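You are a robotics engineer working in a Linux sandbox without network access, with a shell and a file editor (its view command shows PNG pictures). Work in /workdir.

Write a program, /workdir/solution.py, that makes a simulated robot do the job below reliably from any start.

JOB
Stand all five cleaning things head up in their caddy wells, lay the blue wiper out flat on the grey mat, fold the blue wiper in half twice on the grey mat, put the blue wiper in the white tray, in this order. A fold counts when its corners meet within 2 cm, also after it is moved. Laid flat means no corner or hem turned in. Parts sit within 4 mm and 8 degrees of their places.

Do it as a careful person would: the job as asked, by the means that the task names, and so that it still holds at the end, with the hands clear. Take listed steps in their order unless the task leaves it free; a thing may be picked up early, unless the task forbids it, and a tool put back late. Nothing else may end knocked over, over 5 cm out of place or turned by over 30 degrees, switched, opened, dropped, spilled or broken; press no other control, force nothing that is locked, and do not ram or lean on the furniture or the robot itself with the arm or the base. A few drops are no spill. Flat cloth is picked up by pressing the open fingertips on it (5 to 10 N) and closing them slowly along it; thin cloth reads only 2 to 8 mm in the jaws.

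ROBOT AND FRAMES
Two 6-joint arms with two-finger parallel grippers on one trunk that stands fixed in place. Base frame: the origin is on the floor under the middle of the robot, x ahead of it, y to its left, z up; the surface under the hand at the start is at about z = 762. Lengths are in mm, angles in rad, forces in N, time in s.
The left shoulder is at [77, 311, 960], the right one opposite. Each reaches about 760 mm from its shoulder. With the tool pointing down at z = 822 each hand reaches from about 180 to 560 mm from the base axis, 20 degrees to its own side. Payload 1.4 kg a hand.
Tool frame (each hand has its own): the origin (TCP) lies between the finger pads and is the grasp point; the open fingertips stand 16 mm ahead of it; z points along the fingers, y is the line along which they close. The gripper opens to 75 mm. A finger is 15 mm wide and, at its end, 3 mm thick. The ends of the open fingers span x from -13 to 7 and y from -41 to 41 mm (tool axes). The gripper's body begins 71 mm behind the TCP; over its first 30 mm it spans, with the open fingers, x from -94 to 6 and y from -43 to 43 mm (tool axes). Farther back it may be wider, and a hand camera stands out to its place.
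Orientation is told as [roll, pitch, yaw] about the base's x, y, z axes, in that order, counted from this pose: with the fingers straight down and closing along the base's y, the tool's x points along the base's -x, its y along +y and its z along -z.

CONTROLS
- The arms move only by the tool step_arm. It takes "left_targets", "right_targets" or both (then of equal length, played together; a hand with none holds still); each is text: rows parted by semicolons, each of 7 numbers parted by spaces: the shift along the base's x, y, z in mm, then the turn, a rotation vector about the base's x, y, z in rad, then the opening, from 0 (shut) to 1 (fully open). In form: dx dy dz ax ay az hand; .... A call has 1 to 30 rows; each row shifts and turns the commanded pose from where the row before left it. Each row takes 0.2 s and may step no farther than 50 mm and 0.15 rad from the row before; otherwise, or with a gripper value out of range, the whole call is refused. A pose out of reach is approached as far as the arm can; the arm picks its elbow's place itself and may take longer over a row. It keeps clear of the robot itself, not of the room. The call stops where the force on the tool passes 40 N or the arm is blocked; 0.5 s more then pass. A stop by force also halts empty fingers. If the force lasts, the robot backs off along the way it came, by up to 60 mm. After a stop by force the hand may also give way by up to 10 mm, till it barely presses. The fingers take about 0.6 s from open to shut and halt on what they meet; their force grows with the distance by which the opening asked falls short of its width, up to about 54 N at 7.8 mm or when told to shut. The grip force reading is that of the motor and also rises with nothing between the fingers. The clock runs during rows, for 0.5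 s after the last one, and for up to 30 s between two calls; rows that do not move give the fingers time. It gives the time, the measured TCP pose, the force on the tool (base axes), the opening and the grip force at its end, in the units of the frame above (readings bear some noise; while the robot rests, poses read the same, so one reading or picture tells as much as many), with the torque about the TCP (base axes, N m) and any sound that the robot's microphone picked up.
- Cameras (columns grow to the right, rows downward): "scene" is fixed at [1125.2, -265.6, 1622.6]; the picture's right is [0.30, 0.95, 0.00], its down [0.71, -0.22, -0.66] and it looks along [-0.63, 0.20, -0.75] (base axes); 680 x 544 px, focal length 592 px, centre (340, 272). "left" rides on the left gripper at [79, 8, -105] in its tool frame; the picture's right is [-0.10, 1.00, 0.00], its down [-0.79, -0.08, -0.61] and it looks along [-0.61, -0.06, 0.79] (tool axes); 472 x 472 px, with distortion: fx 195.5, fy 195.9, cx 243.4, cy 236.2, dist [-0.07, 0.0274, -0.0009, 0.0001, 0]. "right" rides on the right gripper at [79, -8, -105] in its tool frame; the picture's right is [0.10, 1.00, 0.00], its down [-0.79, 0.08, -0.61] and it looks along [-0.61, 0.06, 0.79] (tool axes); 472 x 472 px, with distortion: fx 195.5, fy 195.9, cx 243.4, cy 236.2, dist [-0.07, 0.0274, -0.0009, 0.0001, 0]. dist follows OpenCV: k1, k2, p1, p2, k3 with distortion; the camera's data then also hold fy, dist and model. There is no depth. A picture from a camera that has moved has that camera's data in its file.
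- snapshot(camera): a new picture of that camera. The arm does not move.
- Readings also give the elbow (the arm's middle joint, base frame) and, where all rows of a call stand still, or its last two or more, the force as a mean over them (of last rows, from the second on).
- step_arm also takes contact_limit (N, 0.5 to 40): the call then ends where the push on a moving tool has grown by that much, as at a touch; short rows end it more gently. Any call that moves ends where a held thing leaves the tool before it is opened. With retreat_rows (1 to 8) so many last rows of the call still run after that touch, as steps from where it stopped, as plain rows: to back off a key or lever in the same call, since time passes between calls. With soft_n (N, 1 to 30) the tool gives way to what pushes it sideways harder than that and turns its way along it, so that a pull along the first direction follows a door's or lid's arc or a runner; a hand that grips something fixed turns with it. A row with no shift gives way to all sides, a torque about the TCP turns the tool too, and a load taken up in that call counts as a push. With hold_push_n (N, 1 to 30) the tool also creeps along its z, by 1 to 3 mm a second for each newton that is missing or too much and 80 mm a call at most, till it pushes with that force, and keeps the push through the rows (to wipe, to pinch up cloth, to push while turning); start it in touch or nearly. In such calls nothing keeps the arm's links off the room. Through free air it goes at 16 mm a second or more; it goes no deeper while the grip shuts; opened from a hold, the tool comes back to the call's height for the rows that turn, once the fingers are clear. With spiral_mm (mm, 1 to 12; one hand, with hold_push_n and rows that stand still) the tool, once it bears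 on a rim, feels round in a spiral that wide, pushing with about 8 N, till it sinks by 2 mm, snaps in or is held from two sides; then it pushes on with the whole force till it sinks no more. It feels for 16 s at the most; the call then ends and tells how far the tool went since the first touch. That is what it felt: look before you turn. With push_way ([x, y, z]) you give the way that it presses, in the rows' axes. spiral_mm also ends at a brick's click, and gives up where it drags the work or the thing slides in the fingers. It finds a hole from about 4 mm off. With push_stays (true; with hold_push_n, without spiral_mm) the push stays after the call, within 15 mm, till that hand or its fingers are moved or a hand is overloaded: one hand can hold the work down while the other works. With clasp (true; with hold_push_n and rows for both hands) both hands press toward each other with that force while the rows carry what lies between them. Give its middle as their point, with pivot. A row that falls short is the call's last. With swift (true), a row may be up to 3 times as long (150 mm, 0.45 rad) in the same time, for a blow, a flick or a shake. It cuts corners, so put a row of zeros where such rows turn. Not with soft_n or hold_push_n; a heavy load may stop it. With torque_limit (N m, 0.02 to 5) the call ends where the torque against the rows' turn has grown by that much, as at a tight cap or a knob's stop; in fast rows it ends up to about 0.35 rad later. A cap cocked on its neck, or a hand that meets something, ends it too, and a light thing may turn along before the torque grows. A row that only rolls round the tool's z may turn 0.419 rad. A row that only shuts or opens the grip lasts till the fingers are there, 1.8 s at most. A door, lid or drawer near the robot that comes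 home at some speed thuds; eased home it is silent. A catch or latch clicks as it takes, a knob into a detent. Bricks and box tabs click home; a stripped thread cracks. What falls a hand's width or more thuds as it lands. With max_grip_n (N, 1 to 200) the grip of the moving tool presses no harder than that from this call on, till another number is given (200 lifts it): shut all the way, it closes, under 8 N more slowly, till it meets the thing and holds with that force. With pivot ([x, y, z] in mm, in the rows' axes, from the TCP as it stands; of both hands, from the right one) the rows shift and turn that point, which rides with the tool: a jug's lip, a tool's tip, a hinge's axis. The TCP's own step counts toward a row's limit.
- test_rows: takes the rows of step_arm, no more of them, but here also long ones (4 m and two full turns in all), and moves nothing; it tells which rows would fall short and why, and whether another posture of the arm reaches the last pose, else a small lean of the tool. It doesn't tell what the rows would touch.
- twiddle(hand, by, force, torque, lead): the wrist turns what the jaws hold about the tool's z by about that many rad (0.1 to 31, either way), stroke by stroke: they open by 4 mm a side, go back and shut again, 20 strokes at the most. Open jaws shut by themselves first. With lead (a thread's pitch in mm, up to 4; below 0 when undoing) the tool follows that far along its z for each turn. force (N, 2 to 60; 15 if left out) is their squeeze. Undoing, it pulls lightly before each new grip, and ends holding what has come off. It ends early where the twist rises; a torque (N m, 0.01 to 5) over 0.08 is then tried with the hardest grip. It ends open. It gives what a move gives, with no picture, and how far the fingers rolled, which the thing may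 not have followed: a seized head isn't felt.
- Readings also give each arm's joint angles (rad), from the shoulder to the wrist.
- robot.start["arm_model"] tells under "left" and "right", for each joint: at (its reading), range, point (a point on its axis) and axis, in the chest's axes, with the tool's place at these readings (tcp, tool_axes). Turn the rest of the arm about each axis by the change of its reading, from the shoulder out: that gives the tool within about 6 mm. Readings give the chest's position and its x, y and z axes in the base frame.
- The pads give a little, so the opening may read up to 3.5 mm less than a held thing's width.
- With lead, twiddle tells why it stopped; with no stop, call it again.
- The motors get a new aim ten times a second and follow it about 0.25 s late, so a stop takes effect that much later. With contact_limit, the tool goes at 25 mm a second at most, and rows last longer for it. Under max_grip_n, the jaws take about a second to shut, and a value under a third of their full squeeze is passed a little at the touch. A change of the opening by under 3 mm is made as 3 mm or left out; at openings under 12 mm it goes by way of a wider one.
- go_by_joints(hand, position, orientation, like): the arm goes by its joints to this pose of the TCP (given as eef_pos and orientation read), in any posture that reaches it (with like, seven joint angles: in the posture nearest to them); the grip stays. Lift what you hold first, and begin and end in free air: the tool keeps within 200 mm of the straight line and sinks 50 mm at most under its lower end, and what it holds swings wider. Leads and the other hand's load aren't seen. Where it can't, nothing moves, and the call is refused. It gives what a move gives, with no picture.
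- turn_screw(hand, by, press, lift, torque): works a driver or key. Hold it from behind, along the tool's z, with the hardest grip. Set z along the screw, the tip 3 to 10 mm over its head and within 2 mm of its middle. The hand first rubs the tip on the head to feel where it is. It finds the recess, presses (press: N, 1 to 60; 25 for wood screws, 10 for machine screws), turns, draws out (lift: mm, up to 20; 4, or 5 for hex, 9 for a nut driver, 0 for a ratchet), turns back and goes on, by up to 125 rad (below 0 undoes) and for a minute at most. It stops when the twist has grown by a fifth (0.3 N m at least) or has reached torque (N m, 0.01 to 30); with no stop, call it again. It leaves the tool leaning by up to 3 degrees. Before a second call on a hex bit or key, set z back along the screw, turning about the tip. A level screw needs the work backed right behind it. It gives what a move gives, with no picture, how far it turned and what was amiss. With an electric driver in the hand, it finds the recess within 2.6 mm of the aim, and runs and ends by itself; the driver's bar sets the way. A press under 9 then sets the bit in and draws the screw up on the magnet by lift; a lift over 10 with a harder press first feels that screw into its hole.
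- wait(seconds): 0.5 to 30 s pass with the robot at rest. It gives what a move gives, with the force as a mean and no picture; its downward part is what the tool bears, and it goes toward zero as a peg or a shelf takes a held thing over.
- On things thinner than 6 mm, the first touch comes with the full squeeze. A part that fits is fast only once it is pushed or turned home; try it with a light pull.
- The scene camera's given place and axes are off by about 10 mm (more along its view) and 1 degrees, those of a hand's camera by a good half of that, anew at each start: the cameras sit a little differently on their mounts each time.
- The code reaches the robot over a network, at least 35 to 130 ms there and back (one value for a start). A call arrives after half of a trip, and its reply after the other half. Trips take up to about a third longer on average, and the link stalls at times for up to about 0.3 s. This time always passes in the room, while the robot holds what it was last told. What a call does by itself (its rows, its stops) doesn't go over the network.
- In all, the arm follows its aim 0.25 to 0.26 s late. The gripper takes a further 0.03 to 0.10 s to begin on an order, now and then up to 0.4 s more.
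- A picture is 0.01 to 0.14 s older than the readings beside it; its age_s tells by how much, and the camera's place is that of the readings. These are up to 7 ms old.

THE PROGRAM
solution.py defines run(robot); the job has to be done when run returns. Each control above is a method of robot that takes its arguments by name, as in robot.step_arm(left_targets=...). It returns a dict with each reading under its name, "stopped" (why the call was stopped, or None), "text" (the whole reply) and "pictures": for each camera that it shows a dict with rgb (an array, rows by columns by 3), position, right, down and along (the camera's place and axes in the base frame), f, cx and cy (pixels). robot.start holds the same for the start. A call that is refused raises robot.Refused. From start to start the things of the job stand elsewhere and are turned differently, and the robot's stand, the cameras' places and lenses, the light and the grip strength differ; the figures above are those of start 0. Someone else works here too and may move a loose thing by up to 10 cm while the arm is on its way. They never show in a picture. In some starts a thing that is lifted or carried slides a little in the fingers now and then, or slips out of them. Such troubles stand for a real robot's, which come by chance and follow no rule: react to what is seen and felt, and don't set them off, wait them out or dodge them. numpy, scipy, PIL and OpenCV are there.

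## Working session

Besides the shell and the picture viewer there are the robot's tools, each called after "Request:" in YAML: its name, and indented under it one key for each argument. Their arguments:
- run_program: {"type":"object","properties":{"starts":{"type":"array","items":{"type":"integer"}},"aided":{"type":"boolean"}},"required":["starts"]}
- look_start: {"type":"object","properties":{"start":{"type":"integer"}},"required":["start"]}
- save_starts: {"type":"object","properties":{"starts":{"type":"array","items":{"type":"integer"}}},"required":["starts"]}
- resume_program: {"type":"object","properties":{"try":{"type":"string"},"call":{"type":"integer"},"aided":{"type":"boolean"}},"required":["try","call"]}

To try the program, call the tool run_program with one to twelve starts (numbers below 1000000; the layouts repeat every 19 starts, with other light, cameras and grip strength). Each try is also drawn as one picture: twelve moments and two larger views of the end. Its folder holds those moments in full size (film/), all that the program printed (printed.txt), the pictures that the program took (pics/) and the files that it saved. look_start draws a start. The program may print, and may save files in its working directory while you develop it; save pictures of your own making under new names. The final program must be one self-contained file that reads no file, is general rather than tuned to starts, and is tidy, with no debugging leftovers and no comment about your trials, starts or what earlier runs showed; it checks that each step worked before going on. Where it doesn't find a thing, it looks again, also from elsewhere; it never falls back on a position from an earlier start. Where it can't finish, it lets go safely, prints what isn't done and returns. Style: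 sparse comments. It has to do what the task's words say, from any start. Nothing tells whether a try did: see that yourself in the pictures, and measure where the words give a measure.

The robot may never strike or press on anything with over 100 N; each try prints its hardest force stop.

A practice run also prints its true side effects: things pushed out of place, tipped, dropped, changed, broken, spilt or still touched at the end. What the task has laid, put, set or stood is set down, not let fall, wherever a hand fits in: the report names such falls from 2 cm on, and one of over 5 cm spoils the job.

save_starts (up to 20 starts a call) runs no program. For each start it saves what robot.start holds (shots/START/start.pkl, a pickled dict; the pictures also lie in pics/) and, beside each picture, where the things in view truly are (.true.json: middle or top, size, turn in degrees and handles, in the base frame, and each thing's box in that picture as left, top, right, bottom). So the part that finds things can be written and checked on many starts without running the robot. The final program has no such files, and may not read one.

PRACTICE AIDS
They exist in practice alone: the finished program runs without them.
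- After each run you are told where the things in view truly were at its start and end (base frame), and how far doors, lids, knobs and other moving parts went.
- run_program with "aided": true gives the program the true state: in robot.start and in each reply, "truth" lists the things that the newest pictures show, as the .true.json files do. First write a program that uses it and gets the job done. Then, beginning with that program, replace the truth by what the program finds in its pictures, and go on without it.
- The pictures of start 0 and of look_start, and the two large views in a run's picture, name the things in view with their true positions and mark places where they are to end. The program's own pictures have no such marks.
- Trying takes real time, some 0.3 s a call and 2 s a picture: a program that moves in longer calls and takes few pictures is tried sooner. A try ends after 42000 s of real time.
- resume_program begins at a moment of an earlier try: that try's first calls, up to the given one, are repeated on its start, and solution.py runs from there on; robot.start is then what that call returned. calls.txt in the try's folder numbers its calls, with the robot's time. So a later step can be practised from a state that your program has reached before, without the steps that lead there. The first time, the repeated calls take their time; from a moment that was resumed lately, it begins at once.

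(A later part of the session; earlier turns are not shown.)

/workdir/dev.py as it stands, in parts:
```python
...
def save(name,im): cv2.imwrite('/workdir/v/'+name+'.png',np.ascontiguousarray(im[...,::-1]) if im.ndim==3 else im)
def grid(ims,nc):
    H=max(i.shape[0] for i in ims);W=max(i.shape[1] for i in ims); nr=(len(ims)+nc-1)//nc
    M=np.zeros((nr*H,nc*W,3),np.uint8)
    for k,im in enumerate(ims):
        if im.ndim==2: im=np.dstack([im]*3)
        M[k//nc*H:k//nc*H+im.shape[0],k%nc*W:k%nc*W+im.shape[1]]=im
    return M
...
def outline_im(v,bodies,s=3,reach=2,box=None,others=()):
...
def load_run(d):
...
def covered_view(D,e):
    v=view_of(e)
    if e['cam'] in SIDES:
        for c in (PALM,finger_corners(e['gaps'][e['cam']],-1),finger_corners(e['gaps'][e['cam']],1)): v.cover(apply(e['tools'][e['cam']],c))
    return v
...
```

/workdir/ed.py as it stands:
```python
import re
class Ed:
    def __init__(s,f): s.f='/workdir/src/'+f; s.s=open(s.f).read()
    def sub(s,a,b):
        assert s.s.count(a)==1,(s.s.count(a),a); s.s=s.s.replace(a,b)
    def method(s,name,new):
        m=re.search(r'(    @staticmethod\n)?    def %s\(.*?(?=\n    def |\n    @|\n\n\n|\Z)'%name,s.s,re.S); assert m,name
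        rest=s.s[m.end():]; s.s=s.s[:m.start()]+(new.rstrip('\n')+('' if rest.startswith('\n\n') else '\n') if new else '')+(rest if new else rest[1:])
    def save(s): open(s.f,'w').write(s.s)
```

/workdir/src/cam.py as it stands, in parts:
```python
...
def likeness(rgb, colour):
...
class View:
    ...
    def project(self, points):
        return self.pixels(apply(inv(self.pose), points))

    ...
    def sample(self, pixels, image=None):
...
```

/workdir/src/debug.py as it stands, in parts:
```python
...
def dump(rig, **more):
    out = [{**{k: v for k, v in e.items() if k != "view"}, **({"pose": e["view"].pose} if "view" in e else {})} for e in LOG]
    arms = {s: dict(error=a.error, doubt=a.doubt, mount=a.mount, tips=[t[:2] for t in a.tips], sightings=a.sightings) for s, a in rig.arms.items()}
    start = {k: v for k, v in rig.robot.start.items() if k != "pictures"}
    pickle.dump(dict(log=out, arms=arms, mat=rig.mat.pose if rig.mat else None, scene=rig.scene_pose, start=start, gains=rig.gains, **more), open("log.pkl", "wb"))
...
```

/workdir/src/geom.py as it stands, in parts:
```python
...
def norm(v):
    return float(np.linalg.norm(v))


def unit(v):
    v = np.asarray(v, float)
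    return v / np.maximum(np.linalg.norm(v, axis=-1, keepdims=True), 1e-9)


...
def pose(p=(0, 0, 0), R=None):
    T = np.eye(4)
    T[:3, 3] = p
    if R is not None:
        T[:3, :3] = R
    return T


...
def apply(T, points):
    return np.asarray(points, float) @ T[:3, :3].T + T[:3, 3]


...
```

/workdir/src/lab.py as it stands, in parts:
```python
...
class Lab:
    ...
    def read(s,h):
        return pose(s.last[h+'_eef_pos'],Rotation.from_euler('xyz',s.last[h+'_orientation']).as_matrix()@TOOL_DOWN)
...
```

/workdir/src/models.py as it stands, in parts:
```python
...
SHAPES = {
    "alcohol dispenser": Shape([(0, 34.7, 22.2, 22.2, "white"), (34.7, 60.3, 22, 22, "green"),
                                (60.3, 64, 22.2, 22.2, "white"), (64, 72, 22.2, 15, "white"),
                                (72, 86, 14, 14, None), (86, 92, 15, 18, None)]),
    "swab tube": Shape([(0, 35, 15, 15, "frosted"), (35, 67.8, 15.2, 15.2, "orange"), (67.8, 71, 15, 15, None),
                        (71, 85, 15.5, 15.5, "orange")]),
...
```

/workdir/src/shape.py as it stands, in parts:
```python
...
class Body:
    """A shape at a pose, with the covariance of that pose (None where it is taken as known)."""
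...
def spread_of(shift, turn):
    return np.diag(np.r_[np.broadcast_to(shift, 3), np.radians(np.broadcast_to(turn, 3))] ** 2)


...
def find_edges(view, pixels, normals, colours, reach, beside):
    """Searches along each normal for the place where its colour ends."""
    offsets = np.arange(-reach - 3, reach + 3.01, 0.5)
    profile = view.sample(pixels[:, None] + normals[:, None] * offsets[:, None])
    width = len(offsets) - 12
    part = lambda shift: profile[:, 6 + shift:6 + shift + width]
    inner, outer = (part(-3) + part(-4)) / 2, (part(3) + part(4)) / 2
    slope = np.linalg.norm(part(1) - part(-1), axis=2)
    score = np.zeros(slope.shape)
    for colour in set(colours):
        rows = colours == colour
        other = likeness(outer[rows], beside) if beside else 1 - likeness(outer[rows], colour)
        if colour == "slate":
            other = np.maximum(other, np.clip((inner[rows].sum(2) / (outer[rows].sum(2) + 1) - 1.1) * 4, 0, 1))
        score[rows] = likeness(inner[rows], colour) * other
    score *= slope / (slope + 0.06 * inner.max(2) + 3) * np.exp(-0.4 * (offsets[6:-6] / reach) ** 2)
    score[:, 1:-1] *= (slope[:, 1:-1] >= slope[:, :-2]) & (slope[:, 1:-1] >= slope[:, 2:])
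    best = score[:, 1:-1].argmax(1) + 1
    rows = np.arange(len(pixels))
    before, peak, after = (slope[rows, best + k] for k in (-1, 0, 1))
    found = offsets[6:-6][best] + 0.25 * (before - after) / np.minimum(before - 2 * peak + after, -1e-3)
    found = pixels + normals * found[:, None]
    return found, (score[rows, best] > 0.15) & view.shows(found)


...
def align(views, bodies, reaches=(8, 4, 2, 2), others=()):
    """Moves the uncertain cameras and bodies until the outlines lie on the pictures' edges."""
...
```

View /workdir/v/a.png

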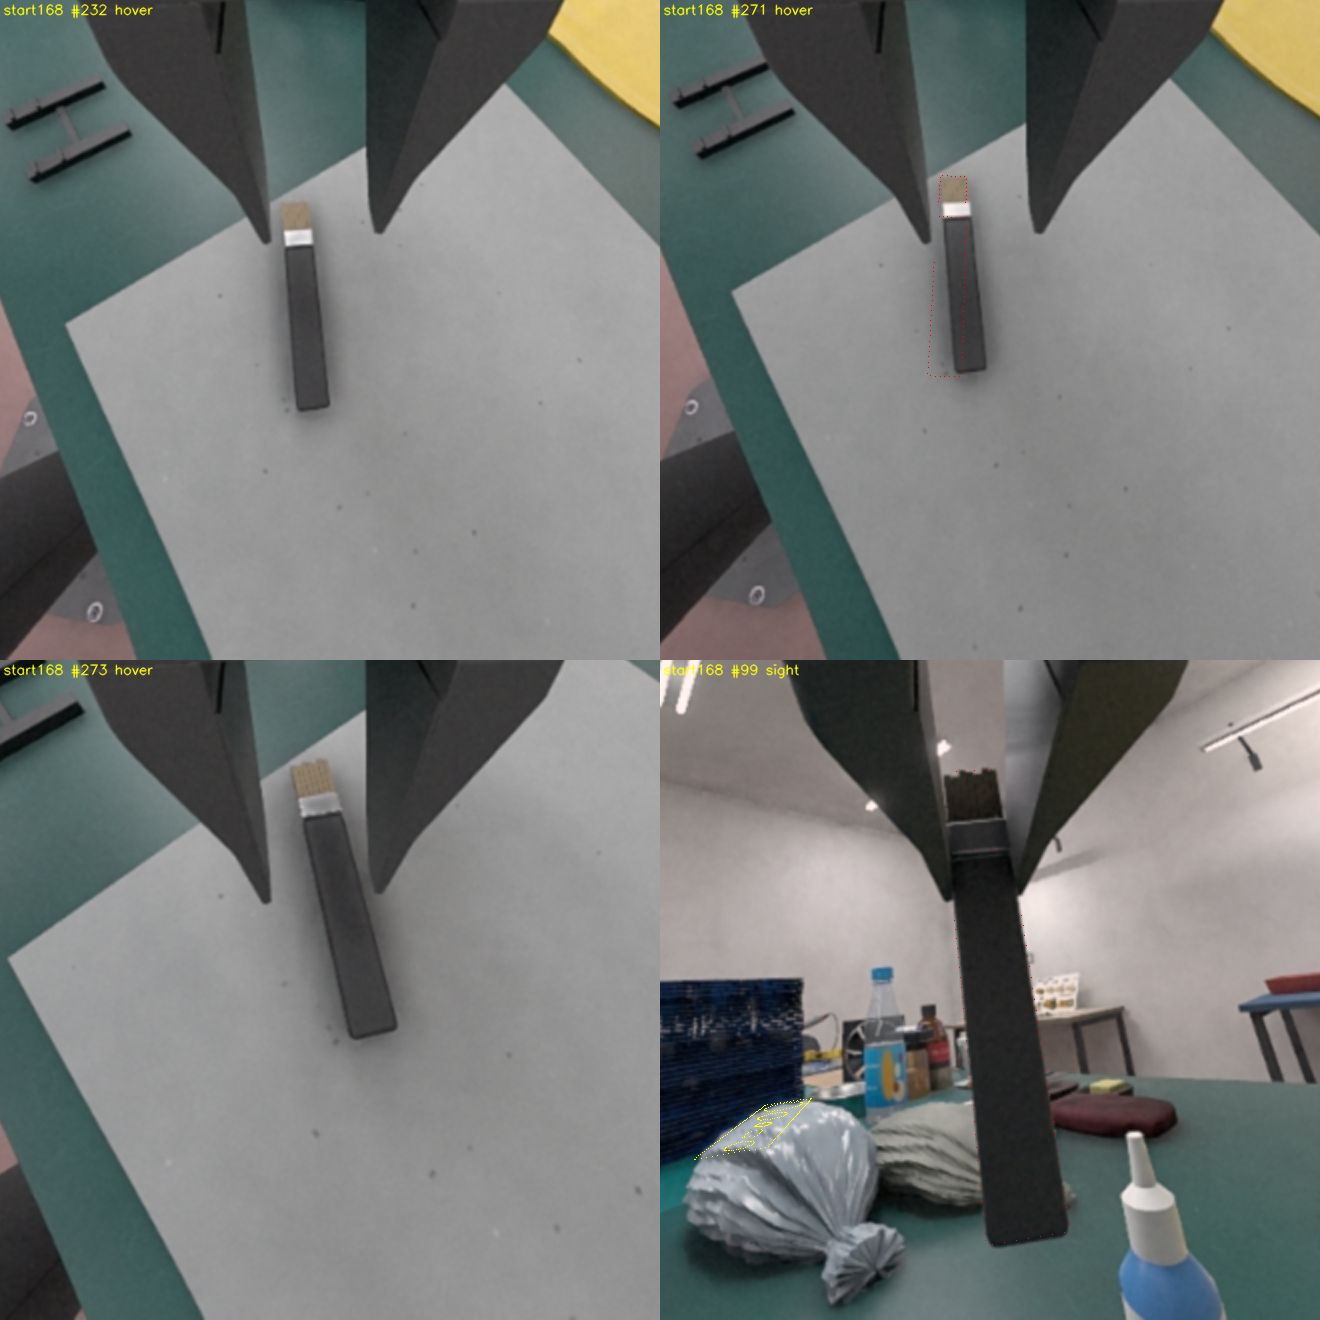

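```bash
cd /workdir && cat src/cam.py && cat src/models.py && cat dev.py | head -60
```

```text
# Ranges of log(red / green), log(blue / green) and brightness, where the mat reads (140, 140, 140).
COLOURS = {
    "mat": ((-0.08, 0.10), (-0.07, 0.07), (80, 215)),
    "table": ((-1.6, -0.13), (-0.25, 0.03), (12, 170)),
    "wiper": ((-0.85, -0.15), (0.14, 0.50), (28, 400)),
    "slate": ((-0.22, 0.00), (0.10, 0.32), (50, 215)),
    "white": ((-0.13, 0.12), (-0.10, 0.08), (70, 260)),
    "tray": ((-0.06, 0.12), (-0.09, 0.06), (95, 260)),
    "frosted": ((-0.15, 0.15), (-0.10, 0.08), (45, 220)),
    "black": ((-0.10, 0.25), (-0.08, 0.22), (5, 95)),
    "green": ((-1.8, -0.35), (-0.9, -0.33), (25, 170)),
    "orange": ((0.25, 1.3), (-1.9, -0.35), (55, 260)),
    "yellow": ((-0.03, 0.20), (-2.2, -0.50), (70, 260)),
    "blue": ((-2.6, -0.45), (0.28, 1.0), (35, 260)),
    "bristle": ((0.08, 0.28), (-0.50, -0.16), (50, 235)),
}


def likeness(rgb, colour):
    red, green, blue = (rgb[..., k] + 6.0 for k in range(3))
    value = np.maximum(np.maximum(red, green), blue) - 6.0
    soft = 0.035 + 1.2 / green
    (r0, r1), (b0, b1), (v0, v1) = COLOURS[colour]
    r, b = np.log(red / green), np.log(blue / green)
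    out = (np.maximum(np.maximum(r0 - r, r - r1), 0) ** 2 + np.maximum(np.maximum(b0 - b, b - b1), 0) ** 2) / soft ** 2
    out += (np.maximum(v0 - value, 0) / (0.15 * v0)) ** 2 + (np.maximum(value - v1, 0) / (0.1 * v1)) ** 2
    return np.exp(-0.5 * out)


class View:
    """A colour-balanced picture with its lens and the camera's pose."""

    def __init__(self, picture, gain=(1.06, 1.0, 1.0)):
        self.raw = np.asarray(picture["rgb"])
        self.height, self.width = self.raw.shape[:2]
        axes = np.array([picture[k] for k in ("right", "down", "along")], float).T
        self.told = pose(picture["position"], Rotation.from_matrix(axes).as_matrix())
        self.pose, self.spread = self.told, None
        self.focal = vec(picture["f"], picture.get("fy", picture["f"]))
        self.centre = vec(picture["cx"], picture["cy"]) - 0.5
        self.dist = np.array(picture.get("dist", [0] * 5), float)
        self.image = cv2.GaussianBlur(self.raw.astype(np.float32), (0, 0), 0.6) * np.float32(gain)
        self.covered = np.zeros((self.height, self.width), np.float32)
        self.maps = {}

    @property
    def eye(self):
        return self.pose[:3, 3]

    def distort(self, x, y):
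        k1, k2, p1, p2, k3 = self.dist
        r2 = np.minimum(x * x + y * y, 5.0)
        gain = 1 + r2 * (k1 + r2 * (k2 + r2 * k3))
        return (x * gain + 2 * p1 * x * y + p2 * (r2 + 2 * x * x),
                y * gain + p1 * (r2 + 2 * y * y) + 2 * p2 * x * y)

    def pixels(self, local):
        depth = np.maximum(local[..., 2], 0.01)
        bent = self.distort(local[..., 0] / depth, local[..., 1] / depth)
        return np.stack(bent, -1) * self.focal + self.centre

    def project(self, points):
        return self.pixels(apply(inv(self.pose), points))

    def rays(self, pixels):
        seen = (np.asarray(pixels, float) - self.centre) / self.focal
        flat = seen.copy()
        for _ in range(12):
            flat += 0.8 * (seen - np.stack(self.distort(flat[..., 0], flat[..., 1]), -1))
        return unit(np.concatenate([flat, np.ones_like(flat[..., :1])], -1)) @ self.pose[:3, :3].T

    def sample(self, pixels, image=None):
        image = self.image if image is None else image
        shape = np.shape(pixels)[:-1]
        flat = np.clip(np.reshape(pixels, (-1, 2)), -10, 2000)
        padded = np.zeros(((len(flat) // 512 + 1) * 512, 2), np.float32)
        padded[:len(flat)] = flat
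        got = cv2.remap(image, padded.reshape(-1, 512, 2), None, cv2.INTER_LINEAR, borderMode=cv2.BORDER_REPLICATE)
        return got.reshape(len(padded), -1)[:len(flat)].reshape(shape + image.shape[2:])

    def shows(self, pixels):
        inside = ((pixels > 3) & (pixels < (self.width - 4, self.height - 4))).all(-1)
        return inside & (self.sample(pixels, self.covered) < 0.5)

    def unclipped(self):
        """The picture with overexposed blue restored, going by how far red falls short of green."""
        red, green, blue = np.moveaxis(self.image, -1, 0)
        guess = green * np.minimum(((green + 6) / (red + 6)) ** 0.8, 1.3)
        return np.dstack([red, green, np.where(self.raw[..., 2] > 247, np.maximum(blue, guess), blue)])

    def map(self, colour):
        if colour not in self.maps:
            self.maps[colour] = likeness(self.unclipped() if colour == "wiper" else self.image, colour).astype(np.float32)
        return self.maps[colour]

    def evidence(self, points, colour):
        """How much the picture shows this colour at these places, and which of them it shows at all."""
        pixels = self.project(points)
        shown = self.shows(pixels)
        return self.sample(pixels, self.map(colour)) * shown, shown

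    def cover(self, corners):
        """Marks what a convex solid with these corners hides."""
        local = apply(inv(self.pose), corners)
        pairs = np.triu_indices(len(local), 1)
        local = np.concatenate([local[pairs[0]] * f + local[pairs[1]] * (1 - f) for f in np.linspace(0, 1, 5)])
        local = local[local[:, 2] > 0.3 * np.linalg.norm(local, axis=1)]
        if len(local) > 2:
            hull = cv2.convexHull(np.round(self.pixels(local)).astype(np.int32))
            cv2.fillConvexPoly(self.covered, hull, 1.0)

    def cover_balls(self, centres, radii):
        for local, radius in zip(apply(inv(self.pose), centres), radii):
            if local[2] > 0.3 * norm(local):
                size = self.focal[0] * (radius + 6) * norm(local) / local[2] ** 2
                cv2.circle(self.covered, tuple(int(round(v)) for v in self.pixels(local)), int(size) + 1, 1.0, -1)
TABLE, MAT_TOP, RAIL = 760.0, 761.2, 10.0
MAT_HALF = vec(195.3, 200.3)
CADDY_HALF, CADDY_TOP = (106.0, 29.0), 35.7
# Each well's place along the caddy and its half size.
WELLS = {"alcohol dispenser": (-76.0, 22.5), "swab tube": (-24.0, 15.5), "flux pen": (14.0, 7.9),
         "board brush": (48.0, (10.7, 6.7)), "gel bottle": (86.0, 11.7)}
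SHAPES = {
    "alcohol dispenser": Shape([(0, 34.7, 22.2, 22.2, "white"), (34.7, 60.3, 22, 22, "green"),
                                (60.3, 64, 22.2, 22.2, "white"), (64, 72, 22.2, 15, "white"),
                                (72, 86, 14, 14, None), (86, 92, 15, 18, None)]),
    "swab tube": Shape([(0, 35, 15, 15, "frosted"), (35, 67.8, 15.2, 15.2, "orange"), (67.8, 71, 15, 15, None),
                        (71, 85, 15.5, 15.5, "orange")]),
    "flux pen": Shape([(0.5, 88.3, 7.5, 7.5, "yellow"), (88.3, 119, 7.5, 6.7, "black")]),
    "board brush": Shape([(0, 98, (10, 5), (10, 5), "black"), (98, 109.5, (10, 5), (10, 5), None),
                          (109.5, 128, (9.3, 5), (9.3, 5), "bristle")]),
    "gel bottle": Shape([(0, 32.7, 11, 11, "blue"), (32.7, 54.9, 11.3, 11.3, "white"), (54.9, 62.7, 11, 8.3, "blue"),
                         (62.7, 73.2, 6.7, 6.7, "white"), (73.2, 88, 3, 2, None)]),
}


def mat_shape():
    shape = Shape([(-2, 0, MAT_HALF, MAT_HALF, None)], step=9, beside="table")
    shape.add_rim(shape.ring(MAT_HALF, 0), "mat")
    return shape


def caddy_shape():
    shape = Shape([(0, CADDY_TOP, CADDY_HALF, CADDY_HALF, None)], step=4)
    shape.add_rim(shape.ring(CADDY_HALF, CADDY_TOP), "slate")
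    for place, half in WELLS.values():
        shape.add_rim(Shape([(0, 1, half, half, None)]).ring(half, CADDY_TOP) + place * X, "slate", hole=True)
    return shape


MAT, CADDY = mat_shape(), caddy_shape()
TRAY = Shape([(0, 25, (109, 109), (110, 110), "tray")], step=8, hollow=Shape([(-50, 80, (102, 102), (102, 102), None)]))
REST = Shape([(0, RAIL + 3, (41, 31), (41, 31), None)], hollow=Shape([(-50, 80, (90, 20), (90, 20), None)]))
BEAM = Body(Shape([(0, 62, (160, 434), (160, 434), None)]), pose((0, 0, 794)))
import pickle,sys,glob,os,json
for f in open('/workdir/parts.txt').read().split(): exec(open(f'/workdir/src/{f}.py').read())
np.set_printoptions(precision=2,suppress=True,linewidth=170)
def save(name,im): cv2.imwrite('/workdir/v/'+name+'.png',np.ascontiguousarray(im[...,::-1]) if im.ndim==3 else im)
def grid(ims,nc):
    H=max(i.shape[0] for i in ims);W=max(i.shape[1] for i in ims); nr=(len(ims)+nc-1)//nc
    M=np.zeros((nr*H,nc*W,3),np.uint8)
    for k,im in enumerate(ims):
        if im.ndim==2: im=np.dstack([im]*3)
        M[k//nc*H:k//nc*H+im.shape[0],k%nc*W:k%nc*W+im.shape[1]]=im
    return M
def dots(im,px,col,s=1,r=1):
    for p in np.asarray(px).reshape(-1,2):
        if np.abs(p).max()<5000: cv2.circle(im,(int(round((p[0]+.5)*s-.5)),int(round((p[1]+.5)*s-.5))),r,col,-1)
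def up(im,s): return cv2.resize(im,None,fx=s,fy=s,interpolation=cv2.INTER_CUBIC)
def truth_pose(t):
    n=t['name']; c=np.array(t['centre']); L=t['size'][2]; yaw=np.radians(t['yaw'])
    R=rot(yaw*Z)
    if t['tilt']>45: R=R@rot(np.pi/2*X)
    return pose(c-R[:,2]*L/2,R)
def tdict(tr): return {t['name'].replace('cleaning gel','gel'):t for t in tr}
def outline_im(v,bodies,s=3,reach=2,box=None,others=()):
    im=up(np.clip(v.image,0,255).astype(np.uint8),s); allp=[]
    for b in bodies:
        p=b.shape.outline(apply(inv(b.pose),v.eye))[0]; w=apply(b.pose,p); w=w[~hidden(w,v.eye,[x for x in (*bodies,*others) if x.shape.length>3])]
        px=v.project(w); px=px[v.shows(px)]; allp.append(px); dots(im,px,(255,0,0),s)
        m=match_outline(v,b,reach,[x for x in (*bodies,*others) if x.shape.length>3])
        if m is not None: dots(im,m[1],(0,255,0),s)
    if box=='auto':
        a=np.concatenate(allp)
        if len(a): lo=np.maximum(a.min(0)-12,0).astype(int); hi=(a.max(0)+12).astype(int); im=im[lo[1]*s:hi[1]*s,lo[0]*s:hi[0]*s]
    return im
def load_run(d):
    D=pickle.load(open(d+'/log.pkl','rb'))
    files={}
    for f in sorted(glob.glob(d+'/pics/*.png'),key=lambda f:int(os.path.basename(f).split('_')[0])):
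        b=os.path.basename(f)
        if not b.startswith('000'): files.setdefault(b.split('_')[1][:-4],[]).append(f)
    cnt={}
    for e in D['log']:
        cnt[e['cam']]=cnt.get(e['cam'],0)+1
    if not files: return D
    idx={c:len(files[c])-cnt[c] for c in cnt}
    for e in D['log']:
        e['file']=files[e['cam']][idx[e['cam']]]; idx[e['cam']]+=1
    return D
def view_of(e):
    v=View({**e['lens'],'rgb':cv2.imread(e['file'])[...,::-1]},e['gain']); v.pose=e['pose']; v.name=e['cam']; return v
def lines(im,px,col,s=1,closed=False,w=1):
    cv2.polylines(im,[np.round(((np.asarray(px)+.5)*s-.5)*16).astype(np.int32)],closed,col,w,cv2.LINE_AA,4)
def text(im,t,p=(3,14),col=(255,255,0),sc=0.45):
    cv2.putText(im,str(t),(int(p[0]),int(p[1])),cv2.FONT_HERSHEY_SIMPLEX,sc,col,1,cv2.LINE_AA)
def fixed_of(D,p):
    c=np.array(next(t for t in D['start']['truth'] if t['name']=='grey mat')['top']); c[2]=MAT_TOP
    return apply(D['mat']@inv(pose(c)),p)
def top_view(v,centre,half=240,cell=1.0,z=763):
    a=np.arange(half,-half,-cell); P=np.zeros((len(a),len(a),3)); P[...,0]=centre[0]+a[:,None]; P[...,1]=centre[1]+a[None,:]; P[...,2]=z
    return np.clip(v.sample(v.project(P)),0,255).astype(np.uint8), (lambda p:(np.array(centre[:2])+half-np.asarray(p)[...,:2])[...,::-1]/cell)
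def cloth_sheet(d,tags=None,top=True,cell=1.3,cams=('scene',)):
    D=load_run(d); ims=[]
```

```bash
cd /workdir && tail -25 dev.py && cat src/rig.py
```

```text
def cloth_sheet(d,tags=None,top=True,cell=1.3,cams=('scene',)):
    D=load_run(d); ims=[]
    for e in D['log']:
        if e['cam'] not in cams or not e['tag'] or (tags and not any(e['tag'].startswith(t) for t in tags)): continue
        v=view_of(e); t=tdict(e['truth'] or []).get('blue wiper')
        if top: im,f=top_view(v,D['mat'][:3,3],cell=cell)
        else: im=np.clip(v.image,0,255).astype(np.uint8); f=v.project
        im=np.ascontiguousarray(im)
        if t:
            c=fixed_of(D,np.array(t['own_corners']))
            for k,p in enumerate(c):
                q=f(v.on_level(v.project(p),763)) if top else f(p); dots(im,q,(255,0,0),r=2); text(im,k,q+3,(255,60,60))
        text(im,f"{d[5:]} #{e['n']} {e['tag']} "+(str(t['lies_open']) if t else '')); ims.append(im)
    return ims
def covered_view(D,e):
    v=view_of(e)
    if e['cam'] in SIDES:
        for c in (PALM,finger_corners(e['gaps'][e['cam']],-1),finger_corners(e['gaps'][e['cam']],1)): v.cover(apply(e['tools'][e['cam']],c))
    return v
def true_body(D,T,name):
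    t=T[{'caddy':'cleaning caddy'}.get(name,name)]; P=truth_pose(t); P[:3,3]=fixed_of(D,P[:3,3]); P[:3,:3]=D['mat'][:3,:3]@P[:3,:3]; return P
def _on_level(self, pixels, z):
    rays = self.rays(pixels)
    return self.eye + rays * (z - self.eye[2]) / np.minimum(rays[..., 2:], -1e-3)
View.on_level = _on_level
class Trouble(Exception):
    """Something that the current step can't cope with."""


def between(A, B, count):
    twist = twist_between(A, B)
    return [nudged(A, twist * (k + 1) / count) for k in range(count)]


def steps_for(A, B, speed):
    twist = twist_between(A, B)
    return max(1, int(np.ceil(max(norm(twist[:3]) / speed, norm(twist[3:]) * 335 / speed))))


def find_square(view, colour, half, z):
    """Pose of the level rectangle of this colour that stands out best from the table."""
    cell, best = 6.0, (-1.0, None)
    ticks = np.arange(-150, 151) * cell
    for yaw in np.radians(np.arange(-45, 45, 5)):
        frame = pose((450, 0, z), rot(yaw * Z))
        points = apply(frame, np.stack(np.meshgrid(ticks, ticks, [0], indexing="ij"), -1)[:, :, 0])
        own, table = (view.evidence(points, name)[0] for name in (colour, "table"))
        inner, outer = (tuple(np.round(2 * (np.array(half)[::-1] + more) / cell).astype(int) | 1) for more in (-3, 20))
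        total = lambda image, size: cv2.boxFilter(image, -1, size, normalize=False, borderType=cv2.BORDER_CONSTANT)
        ring = (total(table - own, outer) - total(table - own, inner)) / (np.prod(outer) - np.prod(inner))
        score = (total(own - table, inner) / np.prod(inner) + ring) / 2
        at = np.unravel_index(score.argmax(), score.shape)
        if score[at] > best[0]:
            best = (float(score[at]), pose(points[at], frame[:3, :3]))
    return best[1]


def rest_pose(arm, eye):
    """The pose beside the robot in which the arm hides the least of the table from this eye."""
    sights = unit(np.array(list(itertools.product(range(250, 701, 50), range(-300, 251, 50), [TABLE]))) - eye)
    poses = [tool_pose(level(arm.chain.base) + reach * heading(way) + 1010 * Z, way - 0.1 * arm.sign, 0.15, way)
             for reach, way in zip((232, 232, 380, 380), arm.sign * vec(0.6, 1.0, 1.4, 1.8))]
    centres, radii = arm.balls(poses)
    hides = np.linalg.norm(np.cross((centres - eye)[:, :, None], sights), axis=-1) < radii[:, None] + 15
    return poses[hides.any(1).sum(1).argmin()]


class Rig:
    """The robot: motion in true poses, and pictures with true camera poses."""

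    def __init__(self, robot):
        self.robot = robot
        self.arms = {side: Arm(robot.start, side) for side in SIDES}
        self.left, self.right = self.arms["left"], self.arms["right"]
        self.gains = {camera: vec(1.06, 1, 1) for camera in ("scene", *SIDES)}
        self.rests = {arm: rest_pose(arm, vec(*robot.start["pictures"]["scene"]["position"])) for arm in self.arms.values()}
        self.scene_pose = self.mat = None
        self.solids = {}
        self.reply = robot.start

    def other(self, arm):
        return self.right if arm is self.left else self.left

    def note(self, reply):
        self.reply = reply
        for arm in self.arms.values():
            arm.take(reply)

    def wait(self, seconds):
        self.note(self.robot.wait(seconds=seconds))

    def play(self, paths, openings=None, **options):
        """Plays one row for each true pose; False if the robot stopped or fell short."""
        count = max(len(path) for path in paths.values())
        commands, grips = {}, {}
        for arm, path in paths.items():
            path = np.array(list(path) + [path[-1]] * (count - len(path)))
            joints = arm.joints_for(path)
            if (arm.chain.margin(joints) < min(-0.03, arm.chain.margin(arm.joints) - 0.03)).any():
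                raise Trouble(f"a move lies beyond the {arm.side} arm's reach")
            commands[arm] = arm.chain.forward(joints)
            grips[arm] = np.broadcast_to((openings or {}).get(arm, arm.opening), count)
        rows = {arm: [] for arm in paths}
        for k in range(count):
            before = {arm: commands[arm][k - 1] if k else arm.command for arm in paths}
            parts = max(steps_for(before[arm], commands[arm][k], 49) for arm in paths)
            for arm in paths:
                twist = twist_between(before[arm], commands[arm][k]) / parts
                twist[np.abs(twist) < vec(*[0.02] * 3, *[1e-4] * 3)] = 0
                rows[arm] += [np.r_[twist, grips[arm][k]]] * parts
        for first in range(0, len(rows[arm]), 30):
            batch = {arm: rows[arm][first:first + 30] for arm in paths}
            text = {arm.side + "_targets": ";".join(" ".join(f"{v:.5f}" for v in row) for row in batch[arm]) for arm in paths}
            self.note(self.robot.step_arm(**text, **options))
            stopped = self.reply["stopped"] or any("out of reach" in key for key in self.reply)
            for arm in paths:
                arm.opening = batch[arm][-1][6]
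                for row in batch[arm]:
                    arm.command = nudged(arm.command, row[:6])
                trace(self, arm, batch[arm], options)  #DBG
                if stopped:
                    arm.command = arm.reading
                if stopped and np.ptp(grips[arm]):
                    arm.opening = min(1.0, arm.gap / 75)
            if stopped:
                log("stopped", self.reply["stopped"], [self.reply[key] for key in self.reply if "out of reach" in key])  #DBG
                return False
        return True

    def plan(self, goals, speed, starts=None):
        """Straight moves, together, through one pose or a list of poses for each arm."""
        stops = {arm: [starts[arm] if starts else arm.aim, *np.reshape(goal, (-1, 4, 4))] for arm, goal in goals.items()}
        paths = {arm: [] for arm in goals}
        for k in range(1, len(next(iter(stops.values())))):
            count = max(steps_for(way[k - 1], way[k], speed) for way in stops.values())
            for arm, way in stops.items():
                paths[arm] += between(way[k - 1], way[k], count)
        return paths

    def move(self, goals, speed, **options):
        return self.play(self.plan(goals, speed), **options)

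    def clearance(self, paths, gap=None, skip=()):
        """For each row, the least distance of the moving arms from the things, the trunk and each other."""
        solids = [body for name, body in self.solids.items() if name not in skip]
        balls = {arm: arm.balls(paths[arm], gap) if arm in paths else arm.balls([arm.aim]) for arm in self.arms.values()}
        return np.min([apart(*balls.values()) - 10] + [room(balls[arm], solids) for arm in paths], 0)

    def allows(self, paths, margin=6, **options):
        STATE["asked"] = (self, paths, options)  #DBG
        return all(arm.reaches(path, 0.02).all() for arm, path in paths.items()) and self.clearance(paths, **options).min() > margin

    def travel(self, arm, goal, opening=None):
        """Swings the arm to a pose, over or round what is in the way."""
        if arm.tip[2] < TABLE + 35:
            self.play({arm: leaned(arm, between(arm.aim, shifted(arm.aim, 60 * Z), 3))})
        start, gap = arm.aim, max(arm.gap, 75 * (opening or 0))
        lowest = lambda path: np.min((lambda centres, radii: centres[..., 2] - radii)(*arm.balls(path, gap)), -1)
        floor = min(TABLE + 80, lowest([start, goal]).min() - 3)
        ends = self.clearance({arm: [start, goal]}, gap)
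        if ends[1] < -4:
            raise Trouble(f"there is no room for the {arm.side} arm")
        raised = lambda T, z, aside=0: leaned(arm, shifted(T, vec(0, aside * arm.sign, max(0, z - T[2, 3]))))[0]
        ways = [[]] + [[raised(start, z, aside), raised(goal, z, aside)] for aside in (0, 70) for z in (860, 920, 980, 1040)]
        ways += [[raised(start, z), self.rests[arm], raised(goal, z)] for z in (920, 1020)]
        for margin in (min(25, ends.min() - 3), min(8, ends.min() - 5)):
            for way in ways:
                stops = [start, *way, goal]
                path = np.concatenate([self.joint_path(arm, a, b) for a, b in zip(stops, stops[1:])])
                if self.allows({arm: path}, margin, gap=gap) and lowest(path).min() > floor:
                    finished = self.play({arm: path}, None if opening is None else {arm: opening})
                    if finished or not self.reply["stopped"] and norm(arm.tip - tip_of(goal)) < 20:
                        return
                    raise Trouble(f"the {arm.side} arm was stopped on its way")
        raise Trouble(f"there is no free way for the {arm.side} arm")

    def settle(self, goals, within=1.2, tries=3):
        """Aims beyond the goals by what the joints' friction holds the tools back."""
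        for _ in range(tries):
            misses = {arm: level(tip_of(goal) - arm.tip) for arm, goal in goals.items()}
            aims = {arm: [shifted(arm.aim, miss)] for arm, miss in misses.items()
                    if within < norm(miss) < 15 and arm.reaches(shifted(arm.aim, miss), -0.025)}
            if not aims:
                break
            self.play(aims)

    def joint_path(self, arm, start, goal, speed=42):
        first, last = arm.joints_for(np.array([start, goal]))
        rough = arm.tool_at(np.linspace(first, last, 7))
        count = max(steps_for(a, b, speed / 6) for a, b in zip(rough, rough[1:]))
        return arm.tool_at(np.linspace(first, last, count + 1)[1:])

    def grip(self, openings, rows=1, **options):
        still = {arm: [arm.aim] * rows for arm in openings}
        ramps = {arm: np.linspace(arm.opening, value, rows + 1)[1:] for arm, value in openings.items()}
        return self.play(still, ramps, **options)

    def look(self, camera):
        picture = self.robot.snapshot(camera=camera)["pictures"][camera]
        view = View(picture, self.gains[camera])
        view.name = camera
        if camera in self.arms:
            arm = self.arms[camera]
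            view.pose = arm.pose @ arm.true_mount()
            for corners in (PALM, finger_corners(arm.gap, -1), finger_corners(arm.gap, 1)):
                view.cover(apply(arm.pose, corners))
        elif self.scene_pose is not None:
            view.pose = self.scene_pose
        for arm in self.arms.values():
            if arm.side != camera and self.scene_pose is not None:
                view.cover_balls(*arm.balls(arm.pose))
        record(self, view, picture)  #DBG
        return view

    def balance(self, view):
        ticks = np.linspace(-0.9, 0.9, 25)
        points = apply(self.mat.pose, np.stack(np.meshgrid(*np.outer(MAT_HALF, ticks), [0]), -1).reshape(-1, 3))
        pixels = view.project(points)
        colours = view.sample(pixels[view.shows(pixels)])
        colours = colours[likeness(colours, "white") > 0.1]
        if len(colours) > 40:
            grey = np.median(colours, 0)
            self.gains[view.name] = self.gains[view.name] * (140 if view.name == "scene" else grey[1]) / grey

    def find_mat(self):
        """Finds the mat, which then is the landmark for all cameras."""
        view = self.look("scene")
        self.mat = Body(MAT, find_square(view, "white", MAT_HALF, MAT_TOP))
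        self.balance(view)
        view, fits = self.look("scene"), []
        for shift in (0, 35 * X, -35 * X, 35 * Y, -35 * Y):
            mat = Body(MAT, shifted(self.mat.pose, shift), spread_of((15, 15, 0.01), (0.001, 0.001, 4)))
            view.pose, view.spread = view.told, spread_of(10, 0.7)
            align([view], [mat], (14, 8, 4, 2, 2))
            fits.append((mat.share, mat.pose, view.pose))
            if mat.share > 0.75:
                break
        share, self.mat.pose, place = max(fits, key=lambda fit: fit[0])
        log("mat share %.2f" % share, len(fits))  #DBG
        self.scene_pose = place if share > 0.5 else None
        return share > 0.5

    def learn(self, arm):
        """Takes a picture with the hand's camera and improves the arm's model from the mat in it."""
        view = self.look(arm.side)
        self.register(arm, view)
        return view

    def register(self, arm, view):
        told, spread, wide = view.pose, arm.camera_spread(arm.joints), spread_of(25, 4)
        doubt = np.sqrt(np.diag(spread))
        starts = [(told, spread, 4 + 3 * doubt[:3].max() + 630 * doubt[3:].max()), (told, wide, 28)]
        if not arm.sightings:
            starts += [(shifted(told, self.mat.pose[:3, 3] - find_square(view, "white", MAT_HALF, MAT_TOP)[:3, 3]), wide, 40)]
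        found = share = 0
        for view.pose, view.spread, reach in starts:
            align([view], [self.mat], [r for r in (40, 28, 18, 12, 8, 5) if r <= reach] + [3, 2, 2])
            if self.mat.found > 1.12 * found:
                found, share, best = self.mat.found, self.mat.share, (view.pose, view.info)
            if share > 0.88:
                break
        view.pose, view.spread = told, None
        log("register", arm.side, "found %.0f share %.2f" % (found, share), found and twist_between(told, best[0]) * vec(1, 1, 1, 57.3, 57.3, 57.3))  #DBG
        if found < 50 or share < 0.5:
            return False
        view.pose, view.info = best
        if not self.left.sightings + self.right.sightings:
            # The hand knows its place better than the scene camera knows the mat's.
            shift = level((arm.reading - view.pose @ inv(arm.mount))[:3, 3])
            view.pose, self.mat.pose, self.scene_pose = (shifted(T, shift) for T in (view.pose, self.mat.pose, self.scene_pose))
        arm.add_sighting(view, arm.joints)
        arm.calibrate()
        return True

    def calibrate(self, arm):
        """Shows the mat to the hand's camera from several postures."""
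        centre, side = self.mat.pose[:3, 3], arm.sign
        looks = [(-20, 20, 235, 0.0, 0.15, 0.0), (10, 110, 200, -0.9, 0.3, -0.6), (30, -40, 180, 0.7, 0.35, 0.0),
                 (110, 90, 190, -1.5, 0.55, 0.0), (-70, 120, 170, -0.5, 0.5, -1.6), (-60, 10, 240, 0.2, 0.55, 0.2),
                 (-40, 170, 230, -1.3, 0.3, 1.0), (230, 30, 155, -0.3, 0.45, -0.3)]
        for x, y, z, yaw, lean, way in looks:
            place = centre + vec(x, y * side, z)
            place[0] = max(place[0], 350)
            for back in range(0, 300, 15):
                goal = tool_pose(place - back * unit((place - arm.chain.base) * vec(1, 1, 0)), yaw * side, lean, way * side)
                if arm.reaches(goal, 0.08):
                    self.play({arm: self.joint_path(arm, arm.aim, goal)}, {arm: 1.0})
                    self.wait(0.5)
                    view = self.look(arm.side)
                    if self.register(arm, view):
                        if len(arm.sightings) == 1:
                            self.balance(view)
                        arm.add_fingertips(view)
                    break
        if len(arm.sightings) < 3:
            raise Trouble(f"the {arm.side} hand's camera could not be calibrated on the mat")
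        arm.calibrate()

    def park(self, *arms):
        for arm in arms or sorted(self.arms.values(), key=lambda arm: arm.tip[0]):
            if norm(twist_between(arm.aim, self.rests[arm])) > 5:
                self.travel(arm, self.rests[arm])
```

```bash
cd /workdir && cat > t_28.py <<'E'
exec(open('dev.py').read())
D=load_run('runs/138_start168')
last=None
for e in D['log']:
    if 'board brush' in e.get('bodies',{}): 
        if e['n']<=230: last=e['bodies']['board brush']
    if e['n'] in (232,271,273,344) and e['cam']=='left':
        v=covered_view(D,e)
        print(e['n'],e['tag'],e['gain'])
        if last is None: continue
        px=v.project(apply(last,np.outer([10,30,50,70,90,118],Z)))
        print(px.round(1).tolist()); c=v.sample(px); print(c.round().tolist(), likeness(c,'black').round(2))
        row=v.sample(px[2]+np.outer(np.arange(-16,17,2),[1,0])); print(row.max(1).round(), likeness(row,'black').round(1))
E
python3 t_28.py
```

```text
232 hover [1.07 1.   0.98]
[[242.0, 137.0], [243.6, 154.5], [245.1, 171.2], [246.5, 187.0], [247.9, 202.0], [249.7, 221.8]]
[[42.0, 41.0, 44.0], [44.0, 43.0, 44.0], [40.0, 39.0, 40.0], [42.0, 41.0, 42.0], [51.0, 51.0, 52.0], [122.0, 104.0, 81.0]] [1. 1. 1. 1. 1. 0.]
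[105.  98.  89.  82.  76.  48.  43.  40.  40.  40.  40.  42.  41.  62.  86.  86.  94.] [0.6 0.9 1.  1.  1.  1.  1.  1.  1.  1.  1.  1.  1.  1.  1.  1.  1. ]
271 hover [1.07 1.   0.98]
[[243.9, 153.2], [245.4, 169.7], [246.8, 185.5], [248.1, 200.5], [249.3, 214.7], [250.9, 233.4]]
[[37.0, 37.0, 37.0], [35.0, 35.0, 36.0], [36.0, 35.0, 36.0], [43.0, 42.0, 44.0], [55.0, 54.0, 55.0], [120.0, 103.0, 80.0]] [1. 1. 1. 1. 1. 0.]
[98. 93. 85. 74. 67. 37. 38. 38. 36. 37. 38. 38. 39. 70. 75. 82. 91.] [0.9 1.  1.  1.  1.  1.  1.  1.  1.  1.  1.  1.  1.  1.  1.  1.  1. ]
273 hover [1.07 1.   0.98]
[[214.4, 159.2], [220.3, 183.2], [225.8, 205.6], [230.9, 226.3], [235.7, 245.5], [241.8, 269.9]]
[[40.0, 39.0, 39.0], [40.0, 38.0, 39.0], [33.0, 32.0, 33.0], [32.0, 31.0, 33.0], [37.0, 36.0, 37.0], [111.0, 94.0, 73.0]] [1. 1. 1. 1. 1. 0.]
[71. 65. 60. 45. 37. 38. 34. 33. 33. 32. 32. 34. 35. 39. 30. 56. 63.] [1. 1. 1. 1. 1. 1. 1. 1. 1. 1. 1. 1. 1. 1. 1. 1. 1.]
344 hover [1.07 1.   0.98]
[[252.0, 161.9], [253.5, 176.8], [255.1, 191.8], [256.6, 206.7], [258.1, 221.5], [260.2, 242.1]]
[[43.0, 42.0, 44.0], [45.0, 45.0, 45.0], [45.0, 45.0, 45.0], [40.0, 39.0, 40.0], [39.0, 38.0, 39.0], [112.0, 95.0, 73.0]] [1. 1. 1. 1. 1. 0.]
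[105.  99.  92.  84.  80.  47.  44.  45.  45.  47.  46.  47.  41.  88.  92. 100. 109.] [0.5 0.9 1.  1.  1.  1.  1.  1.  1.  1.  1.  1.  1.  1.  1.  0.9 0.4]
```

```bash
cd /workdir && cat > t_28.py <<'E'
exec(open('dev.py').read())
out=[]
for r in sorted(glob.glob('runs/138_*'))+sorted(glob.glob('runs/135_*')):
  D=load_run(r)
  for e in D['log']:
    if e['cam']=='left' and e['tag'] in('hover','sight'):
      for n in ('board brush','flux pen'):
        if n in e.get('bodies',{}):
            v=covered_view(D,e); T=e['bodies'][n]
            b=Body(SHAPES[n],T,spread_of(2,1.5)); align([v],[b],(5,3,2,2))
            out.append((r[-3:],e['n'],e['tag'],n,b.share,norm(b.pose[:3,3]-T[:3,3])))
pickle.dump(out,open(sys.argv[1],'wb'))
E
python3 t_28.py /tmp/a.pkl
cat > /tmp/e.py <<'E'
from ed import Ed
e=Ed('shape.py')
e.sub('''        if colour == "slate":
            other = np.maximum(other, np.clip((inner[rows].sum(2) / (outer[rows].sum(2) + 1) - 1.1) * 4, 0, 1))
''','''        contrast = (inner[rows].sum(2) + 1) / (outer[rows].sum(2) + 1)
        if colour == "slate":
            other = np.maximum(other, np.clip((contrast - 1.1) * 4, 0, 1))
        elif colour == "black":
            other = np.maximum(other, np.clip((0.75 - contrast) * 8, 0, 1) * likeness(outer[rows], "frosted"))
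''')
e.save()
E
PYTHONPATH=. python3 /tmp/e.py; python3 t_28.py /tmp/b.pkl
python3 - <<'E'
import pickle,numpy as np
a=pickle.load(open('/tmp/a.pkl','rb'));b=pickle.load(open('/tmp/b.pkl','rb'))
print(len(a), np.mean([x[4] for x in a]), np.mean([x[4] for x in b]), np.mean([x[5] for x in a]), np.mean([x[5] for x in b]))
for x,y in zip(a,b):
    if abs(x[4]-y[4])>0.05 or abs(x[5]-y[5])>0.5: print(x[:4],'%.2f %.1f -> %.2f %.1f'%(x[4],x[5],y[4],y[5]))
E
```

```text
271 0.7670533055914002 0.8389025864842953 0.31185412254276157 0.3322398154732517
('164', 121, 'sight', 'board brush') 0.59 0.6 -> 0.70 0.6
('164', 166, 'hover', 'flux pen') 0.90 0.1 -> 0.98 0.1
('164', 168, 'hover', 'flux pen') 0.75 0.2 -> 0.97 0.3
('165', 157, 'hover', 'board brush') 0.63 0.0 -> 0.69 0.1
('165', 159, 'hover', 'board brush') 0.57 0.2 -> 0.68 0.2
('165', 167, 'sight', 'board brush') 0.63 0.7 -> 0.86 0.1
('165', 169, 'sight', 'board brush') 0.69 0.1 -> 0.87 0.0
('165', 177, 'sight', 'board brush') 0.63 0.6 -> 0.88 0.4
('166', 176, 'hover', 'board brush') 0.54 0.2 -> 0.65 0.3
('166', 184, 'sight', 'board brush') 0.62 0.8 -> 0.69 0.3
('166', 186, 'sight', 'board brush') 0.72 0.7 -> 0.81 0.1
('167', 167, 'sight', 'board brush') 0.61 0.8 -> 0.89 1.6
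('167', 169, 'sight', 'board brush') 0.50 0.5 -> 0.86 2.6
('168', 91, 'hover', 'board brush') 0.59 0.1 -> 0.71 0.1
('168', 99, 'sight', 'board brush') 0.65 1.1 -> 0.86 0.9
('168', 195, 'hover', 'board brush') 0.65 0.1 -> 0.98 0.2
('168', 197, 'hover', 'board brush') 0.64 0.2 -> 0.98 0.2
('168', 205, 'sight', 'board brush') 0.52 0.6 -> 0.78 0.7
('168', 210, 'sight', 'board brush') 0.81 0.2 -> 0.93 0.3
('168', 212, 'sight', 'board brush') 0.71 0.3 -> 0.94 0.0
('168', 301, 'hover', 'board brush') 0.34 0.2 -> 0.46 0.1
('168', 344, 'hover', 'board brush') 0.32 0.3 -> 1.00 0.3
('168', 346, 'hover', 'board brush') 0.30 0.3 -> 0.92 0.4
('168', 377, 'hover', 'board brush') 0.69 0.1 -> 0.98 0.4
('168', 379, 'hover', 'board brush') 0.66 0.3 -> 0.96 0.2
('168', 407, 'hover', 'board brush') 0.69 0.1 -> 0.99 0.3
('168', 409, 'hover', 'board brush') 0.70 0.2 -> 0.99 0.1
('168', 437, 'hover', 'board brush') 0.67 0.0 -> 0.99 0.3
('168', 439, 'hover', 'board brush') 0.67 0.2 -> 0.98 0.2
('168', 462, 'hover', 'board brush') 0.69 0.1 -> 1.00 0.1
('168', 464, 'hover', 'board brush') 0.60 0.1 -> 0.98 0.1
('168', 474, 'sight', 'board brush') 0.53 1.2 -> 0.79 1.5
('168', 476, 'sight', 'board brush') 0.51 0.2 -> 0.78 0.3
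('169', 167, 'sight', 'board brush') 0.66 0.2 -> 0.90 0.3
('169', 169, 'sight', 'board brush') 0.68 0.0 -> 0.93 0.1
('170', 95, 'sight', 'board brush') 0.72 0.2 -> 0.83 0.2
('170', 97, 'sight', 'board brush') 0.72 0.2 -> 0.83 0.2
('170', 119, 'hover', 'board brush') 0.47 0.5 -> 0.85 0.6
('170', 129, 'sight', 'board brush') 0.34 0.1 -> 0.70 1.2
('170', 172, 'hover', 'flux pen') 0.80 0.2 -> 0.98 0.2
('170', 174, 'hover', 'flux pen') 0.75 0.4 -> 0.98 0.3
('171', 120, 'hover', 'flux pen') 0.82 0.0 -> 0.98 0.1
('171', 122, 'hover', 'flux pen') 0.75 0.7 -> 0.97 0.6
('171', 199, 'sight', 'board brush') 0.55 0.7 -> 0.68 0.4
('171', 201, 'sight', 'board brush') 0.52 0.8 -> 0.76 0.5
('172', 134, 'hover', 'flux pen') 0.82 0.1 -> 0.92 0.1
('172', 166, 'hover', 'flux pen') 0.82 0.2 -> 0.98 0.1
('172', 168, 'hover', 'flux pen') 0.75 0.2 -> 0.98 0.1
('172', 199, 'sight', 'board brush') 0.66 2.7 -> 0.82 2.6
('172', 201, 'sight', 'board brush') 0.61 1.8 -> 0.76 1.7
('173', 98, 'sight', 'board brush') 0.71 0.3 -> 0.86 0.8
('173', 100, 'sight', 'board brush') 0.71 0.2 -> 0.89 0.7
('173', 108, 'sight', 'board brush') 0.71 0.7 -> 0.89 0.3
('173', 116, 'sight', 'board brush') 0.77 0.6 -> 0.90 0.1
('174', 90, 'hover', 'board brush') 0.65 0.2 -> 0.73 0.2
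('174', 98, 'sight', 'board brush') 0.59 0.3 -> 0.79 0.4
('174', 102, 'sight', 'board brush') 0.51 0.3 -> 0.64 0.3
('175', 167, 'hover', 'flux pen') 0.92 0.2 -> 0.98 0.2
('175', 169, 'hover', 'flux pen') 0.78 0.4 -> 0.97 0.4
('175', 200, 'sight', 'board brush') 0.44 0.8 -> 0.63 0.5
('175', 202, 'sight', 'board brush') 0.65 0.2 -> 0.75 0.2
('152', 166, 'hover', 'flux pen') 0.87 0.2 -> 0.98 0.1
('152', 168, 'hover', 'flux pen') 0.75 0.3 -> 0.98 0.2
('152', 191, 'hover', 'board brush') 0.52 0.2 -> 0.59 0.1
('152', 218, 'hover', 'board brush') 0.54 0.2 -> 0.59 0.3
('152', 229, 'sight', 'board brush') 0.52 2.4 -> 0.52 1.2
('152', 239, 'sight', 'board brush') 0.58 0.8 -> 0.68 0.5
('152', 247, 'sight', 'board brush') 0.60 0.8 -> 0.68 0.1
('153', 166, 'hover', 'flux pen') 0.90 0.1 -> 0.99 0.1
('153', 168, 'hover', 'flux pen') 0.75 0.1 -> 0.97 0.1
('153', 199, 'sight', 'board brush') 0.77 0.4 -> 0.86 0.4
('153', 201, 'sight', 'board brush') 0.70 0.4 -> 0.83 0.4
('154', 90, 'hover', 'board brush') 0.61 0.3 -> 0.67 0.4
('154', 98, 'sight', 'board brush') 0.79 0.6 -> 0.90 0.4
('154', 100, 'sight', 'board brush') 0.78 0.5 -> 0.89 0.9
('155', 98, 'sight', 'board brush') 0.57 1.7 -> 0.87 2.5
('155', 100, 'sight', 'board brush') 0.50 0.4 -> 0.77 0.1
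('156', 159, 'sight', 'board brush') 0.61 1.1 -> 0.71 1.2
('156', 161, 'sight', 'board brush') 0.56 1.1 -> 0.78 0.6
('157', 159, 'hover', 'board brush') 0.61 0.1 -> 0.67 0.2
('157', 167, 'sight', 'board brush') 0.55 0.5 -> 0.77 1.6
('157', 169, 'sight', 'board brush') 0.53 0.4 -> 0.78 1.9
('158', 98, 'sight', 'board brush') 0.50 0.6 -> 0.73 0.2
('158', 100, 'sight', 'board brush') 0.60 0.1 -> 0.80 0.2
('158', 111, 'hover', 'flux pen') 0.75 0.1 -> 0.85 0.1
('158', 113, 'hover', 'flux pen') 0.67 0.8 -> 0.73 0.8
('158', 121, 'sight', 'flux pen') 0.73 0.7 -> 0.83 0.7
('159', 167, 'sight', 'board brush') 0.76 0.1 -> 0.86 0.1
('159', 169, 'sight', 'board brush') 0.83 0.2 -> 0.89 0.1
('160', 159, 'sight', 'board brush') 0.68 0.4 -> 0.86 0.3
('160', 161, 'sight', 'board brush') 0.61 0.8 -> 0.78 0.4
('161', 98, 'sight', 'board brush') 0.53 0.5 -> 0.86 1.8
('161', 100, 'sight', 'board brush') 0.56 0.5 -> 0.83 1.6
('162', 159, 'hover', 'board brush') 0.71 0.3 -> 0.77 0.3
('162', 167, 'sight', 'board brush') 0.43 0.5 -> 0.72 1.1
('162', 169, 'sight', 'board brush') 0.42 0.3 -> 0.69 1.0
('163', 98, 'sight', 'board brush') 0.56 1.1 -> 0.71 0.9
('163', 100, 'sight', 'board brush') 0.62 1.4 -> 0.79 1.0
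('163', 143, 'hover', 'flux pen') 0.93 0.1 -> 0.98 0.1
('163', 145, 'hover', 'flux pen') 0.76 0.7 -> 0.97 0.7
```

```bash
cd /workdir && cat > t_29.py <<'E'
exec(open('dev.py').read())
ims=[]
for r,k in (('138_start167',169),('135_start157',169),('135_start161',98),('135_start155',98)):
  D=load_run('runs/'+r)
  for e in D['log']:
    if e['cam']=='left' and e['n']==k:
        n='board brush'; v=covered_view(D,e); T=e['bodies'][n]
        b=Body(SHAPES[n],T,spread_of(2,1.5)); align([v],[b],(5,3,2,2))
        print(r,(b.pose-T)[:3,3], unit(T[:3,3]-v.eye))
        im=outline_im(v,[b],s=4,box='auto'); ims.append(np.clip(255*(im/255)**.6,0,255).astype(np.uint8)[::-1,::-1])
save('a',grid(ims,4))
E
python3 t_29.py
```

```text
138_start167 [-1.91 -1.29  1.24] [ 0.73  0.49 -0.48]
135_start157 [0.58 0.25 1.74] [ 0.77  0.41 -0.48]
135_start161 [-1.47  0.48  0.87] [ 0.84 -0.24 -0.49]
135_start155 [2.03 0.49 1.37] [ 0.85  0.14 -0.5 ]
```

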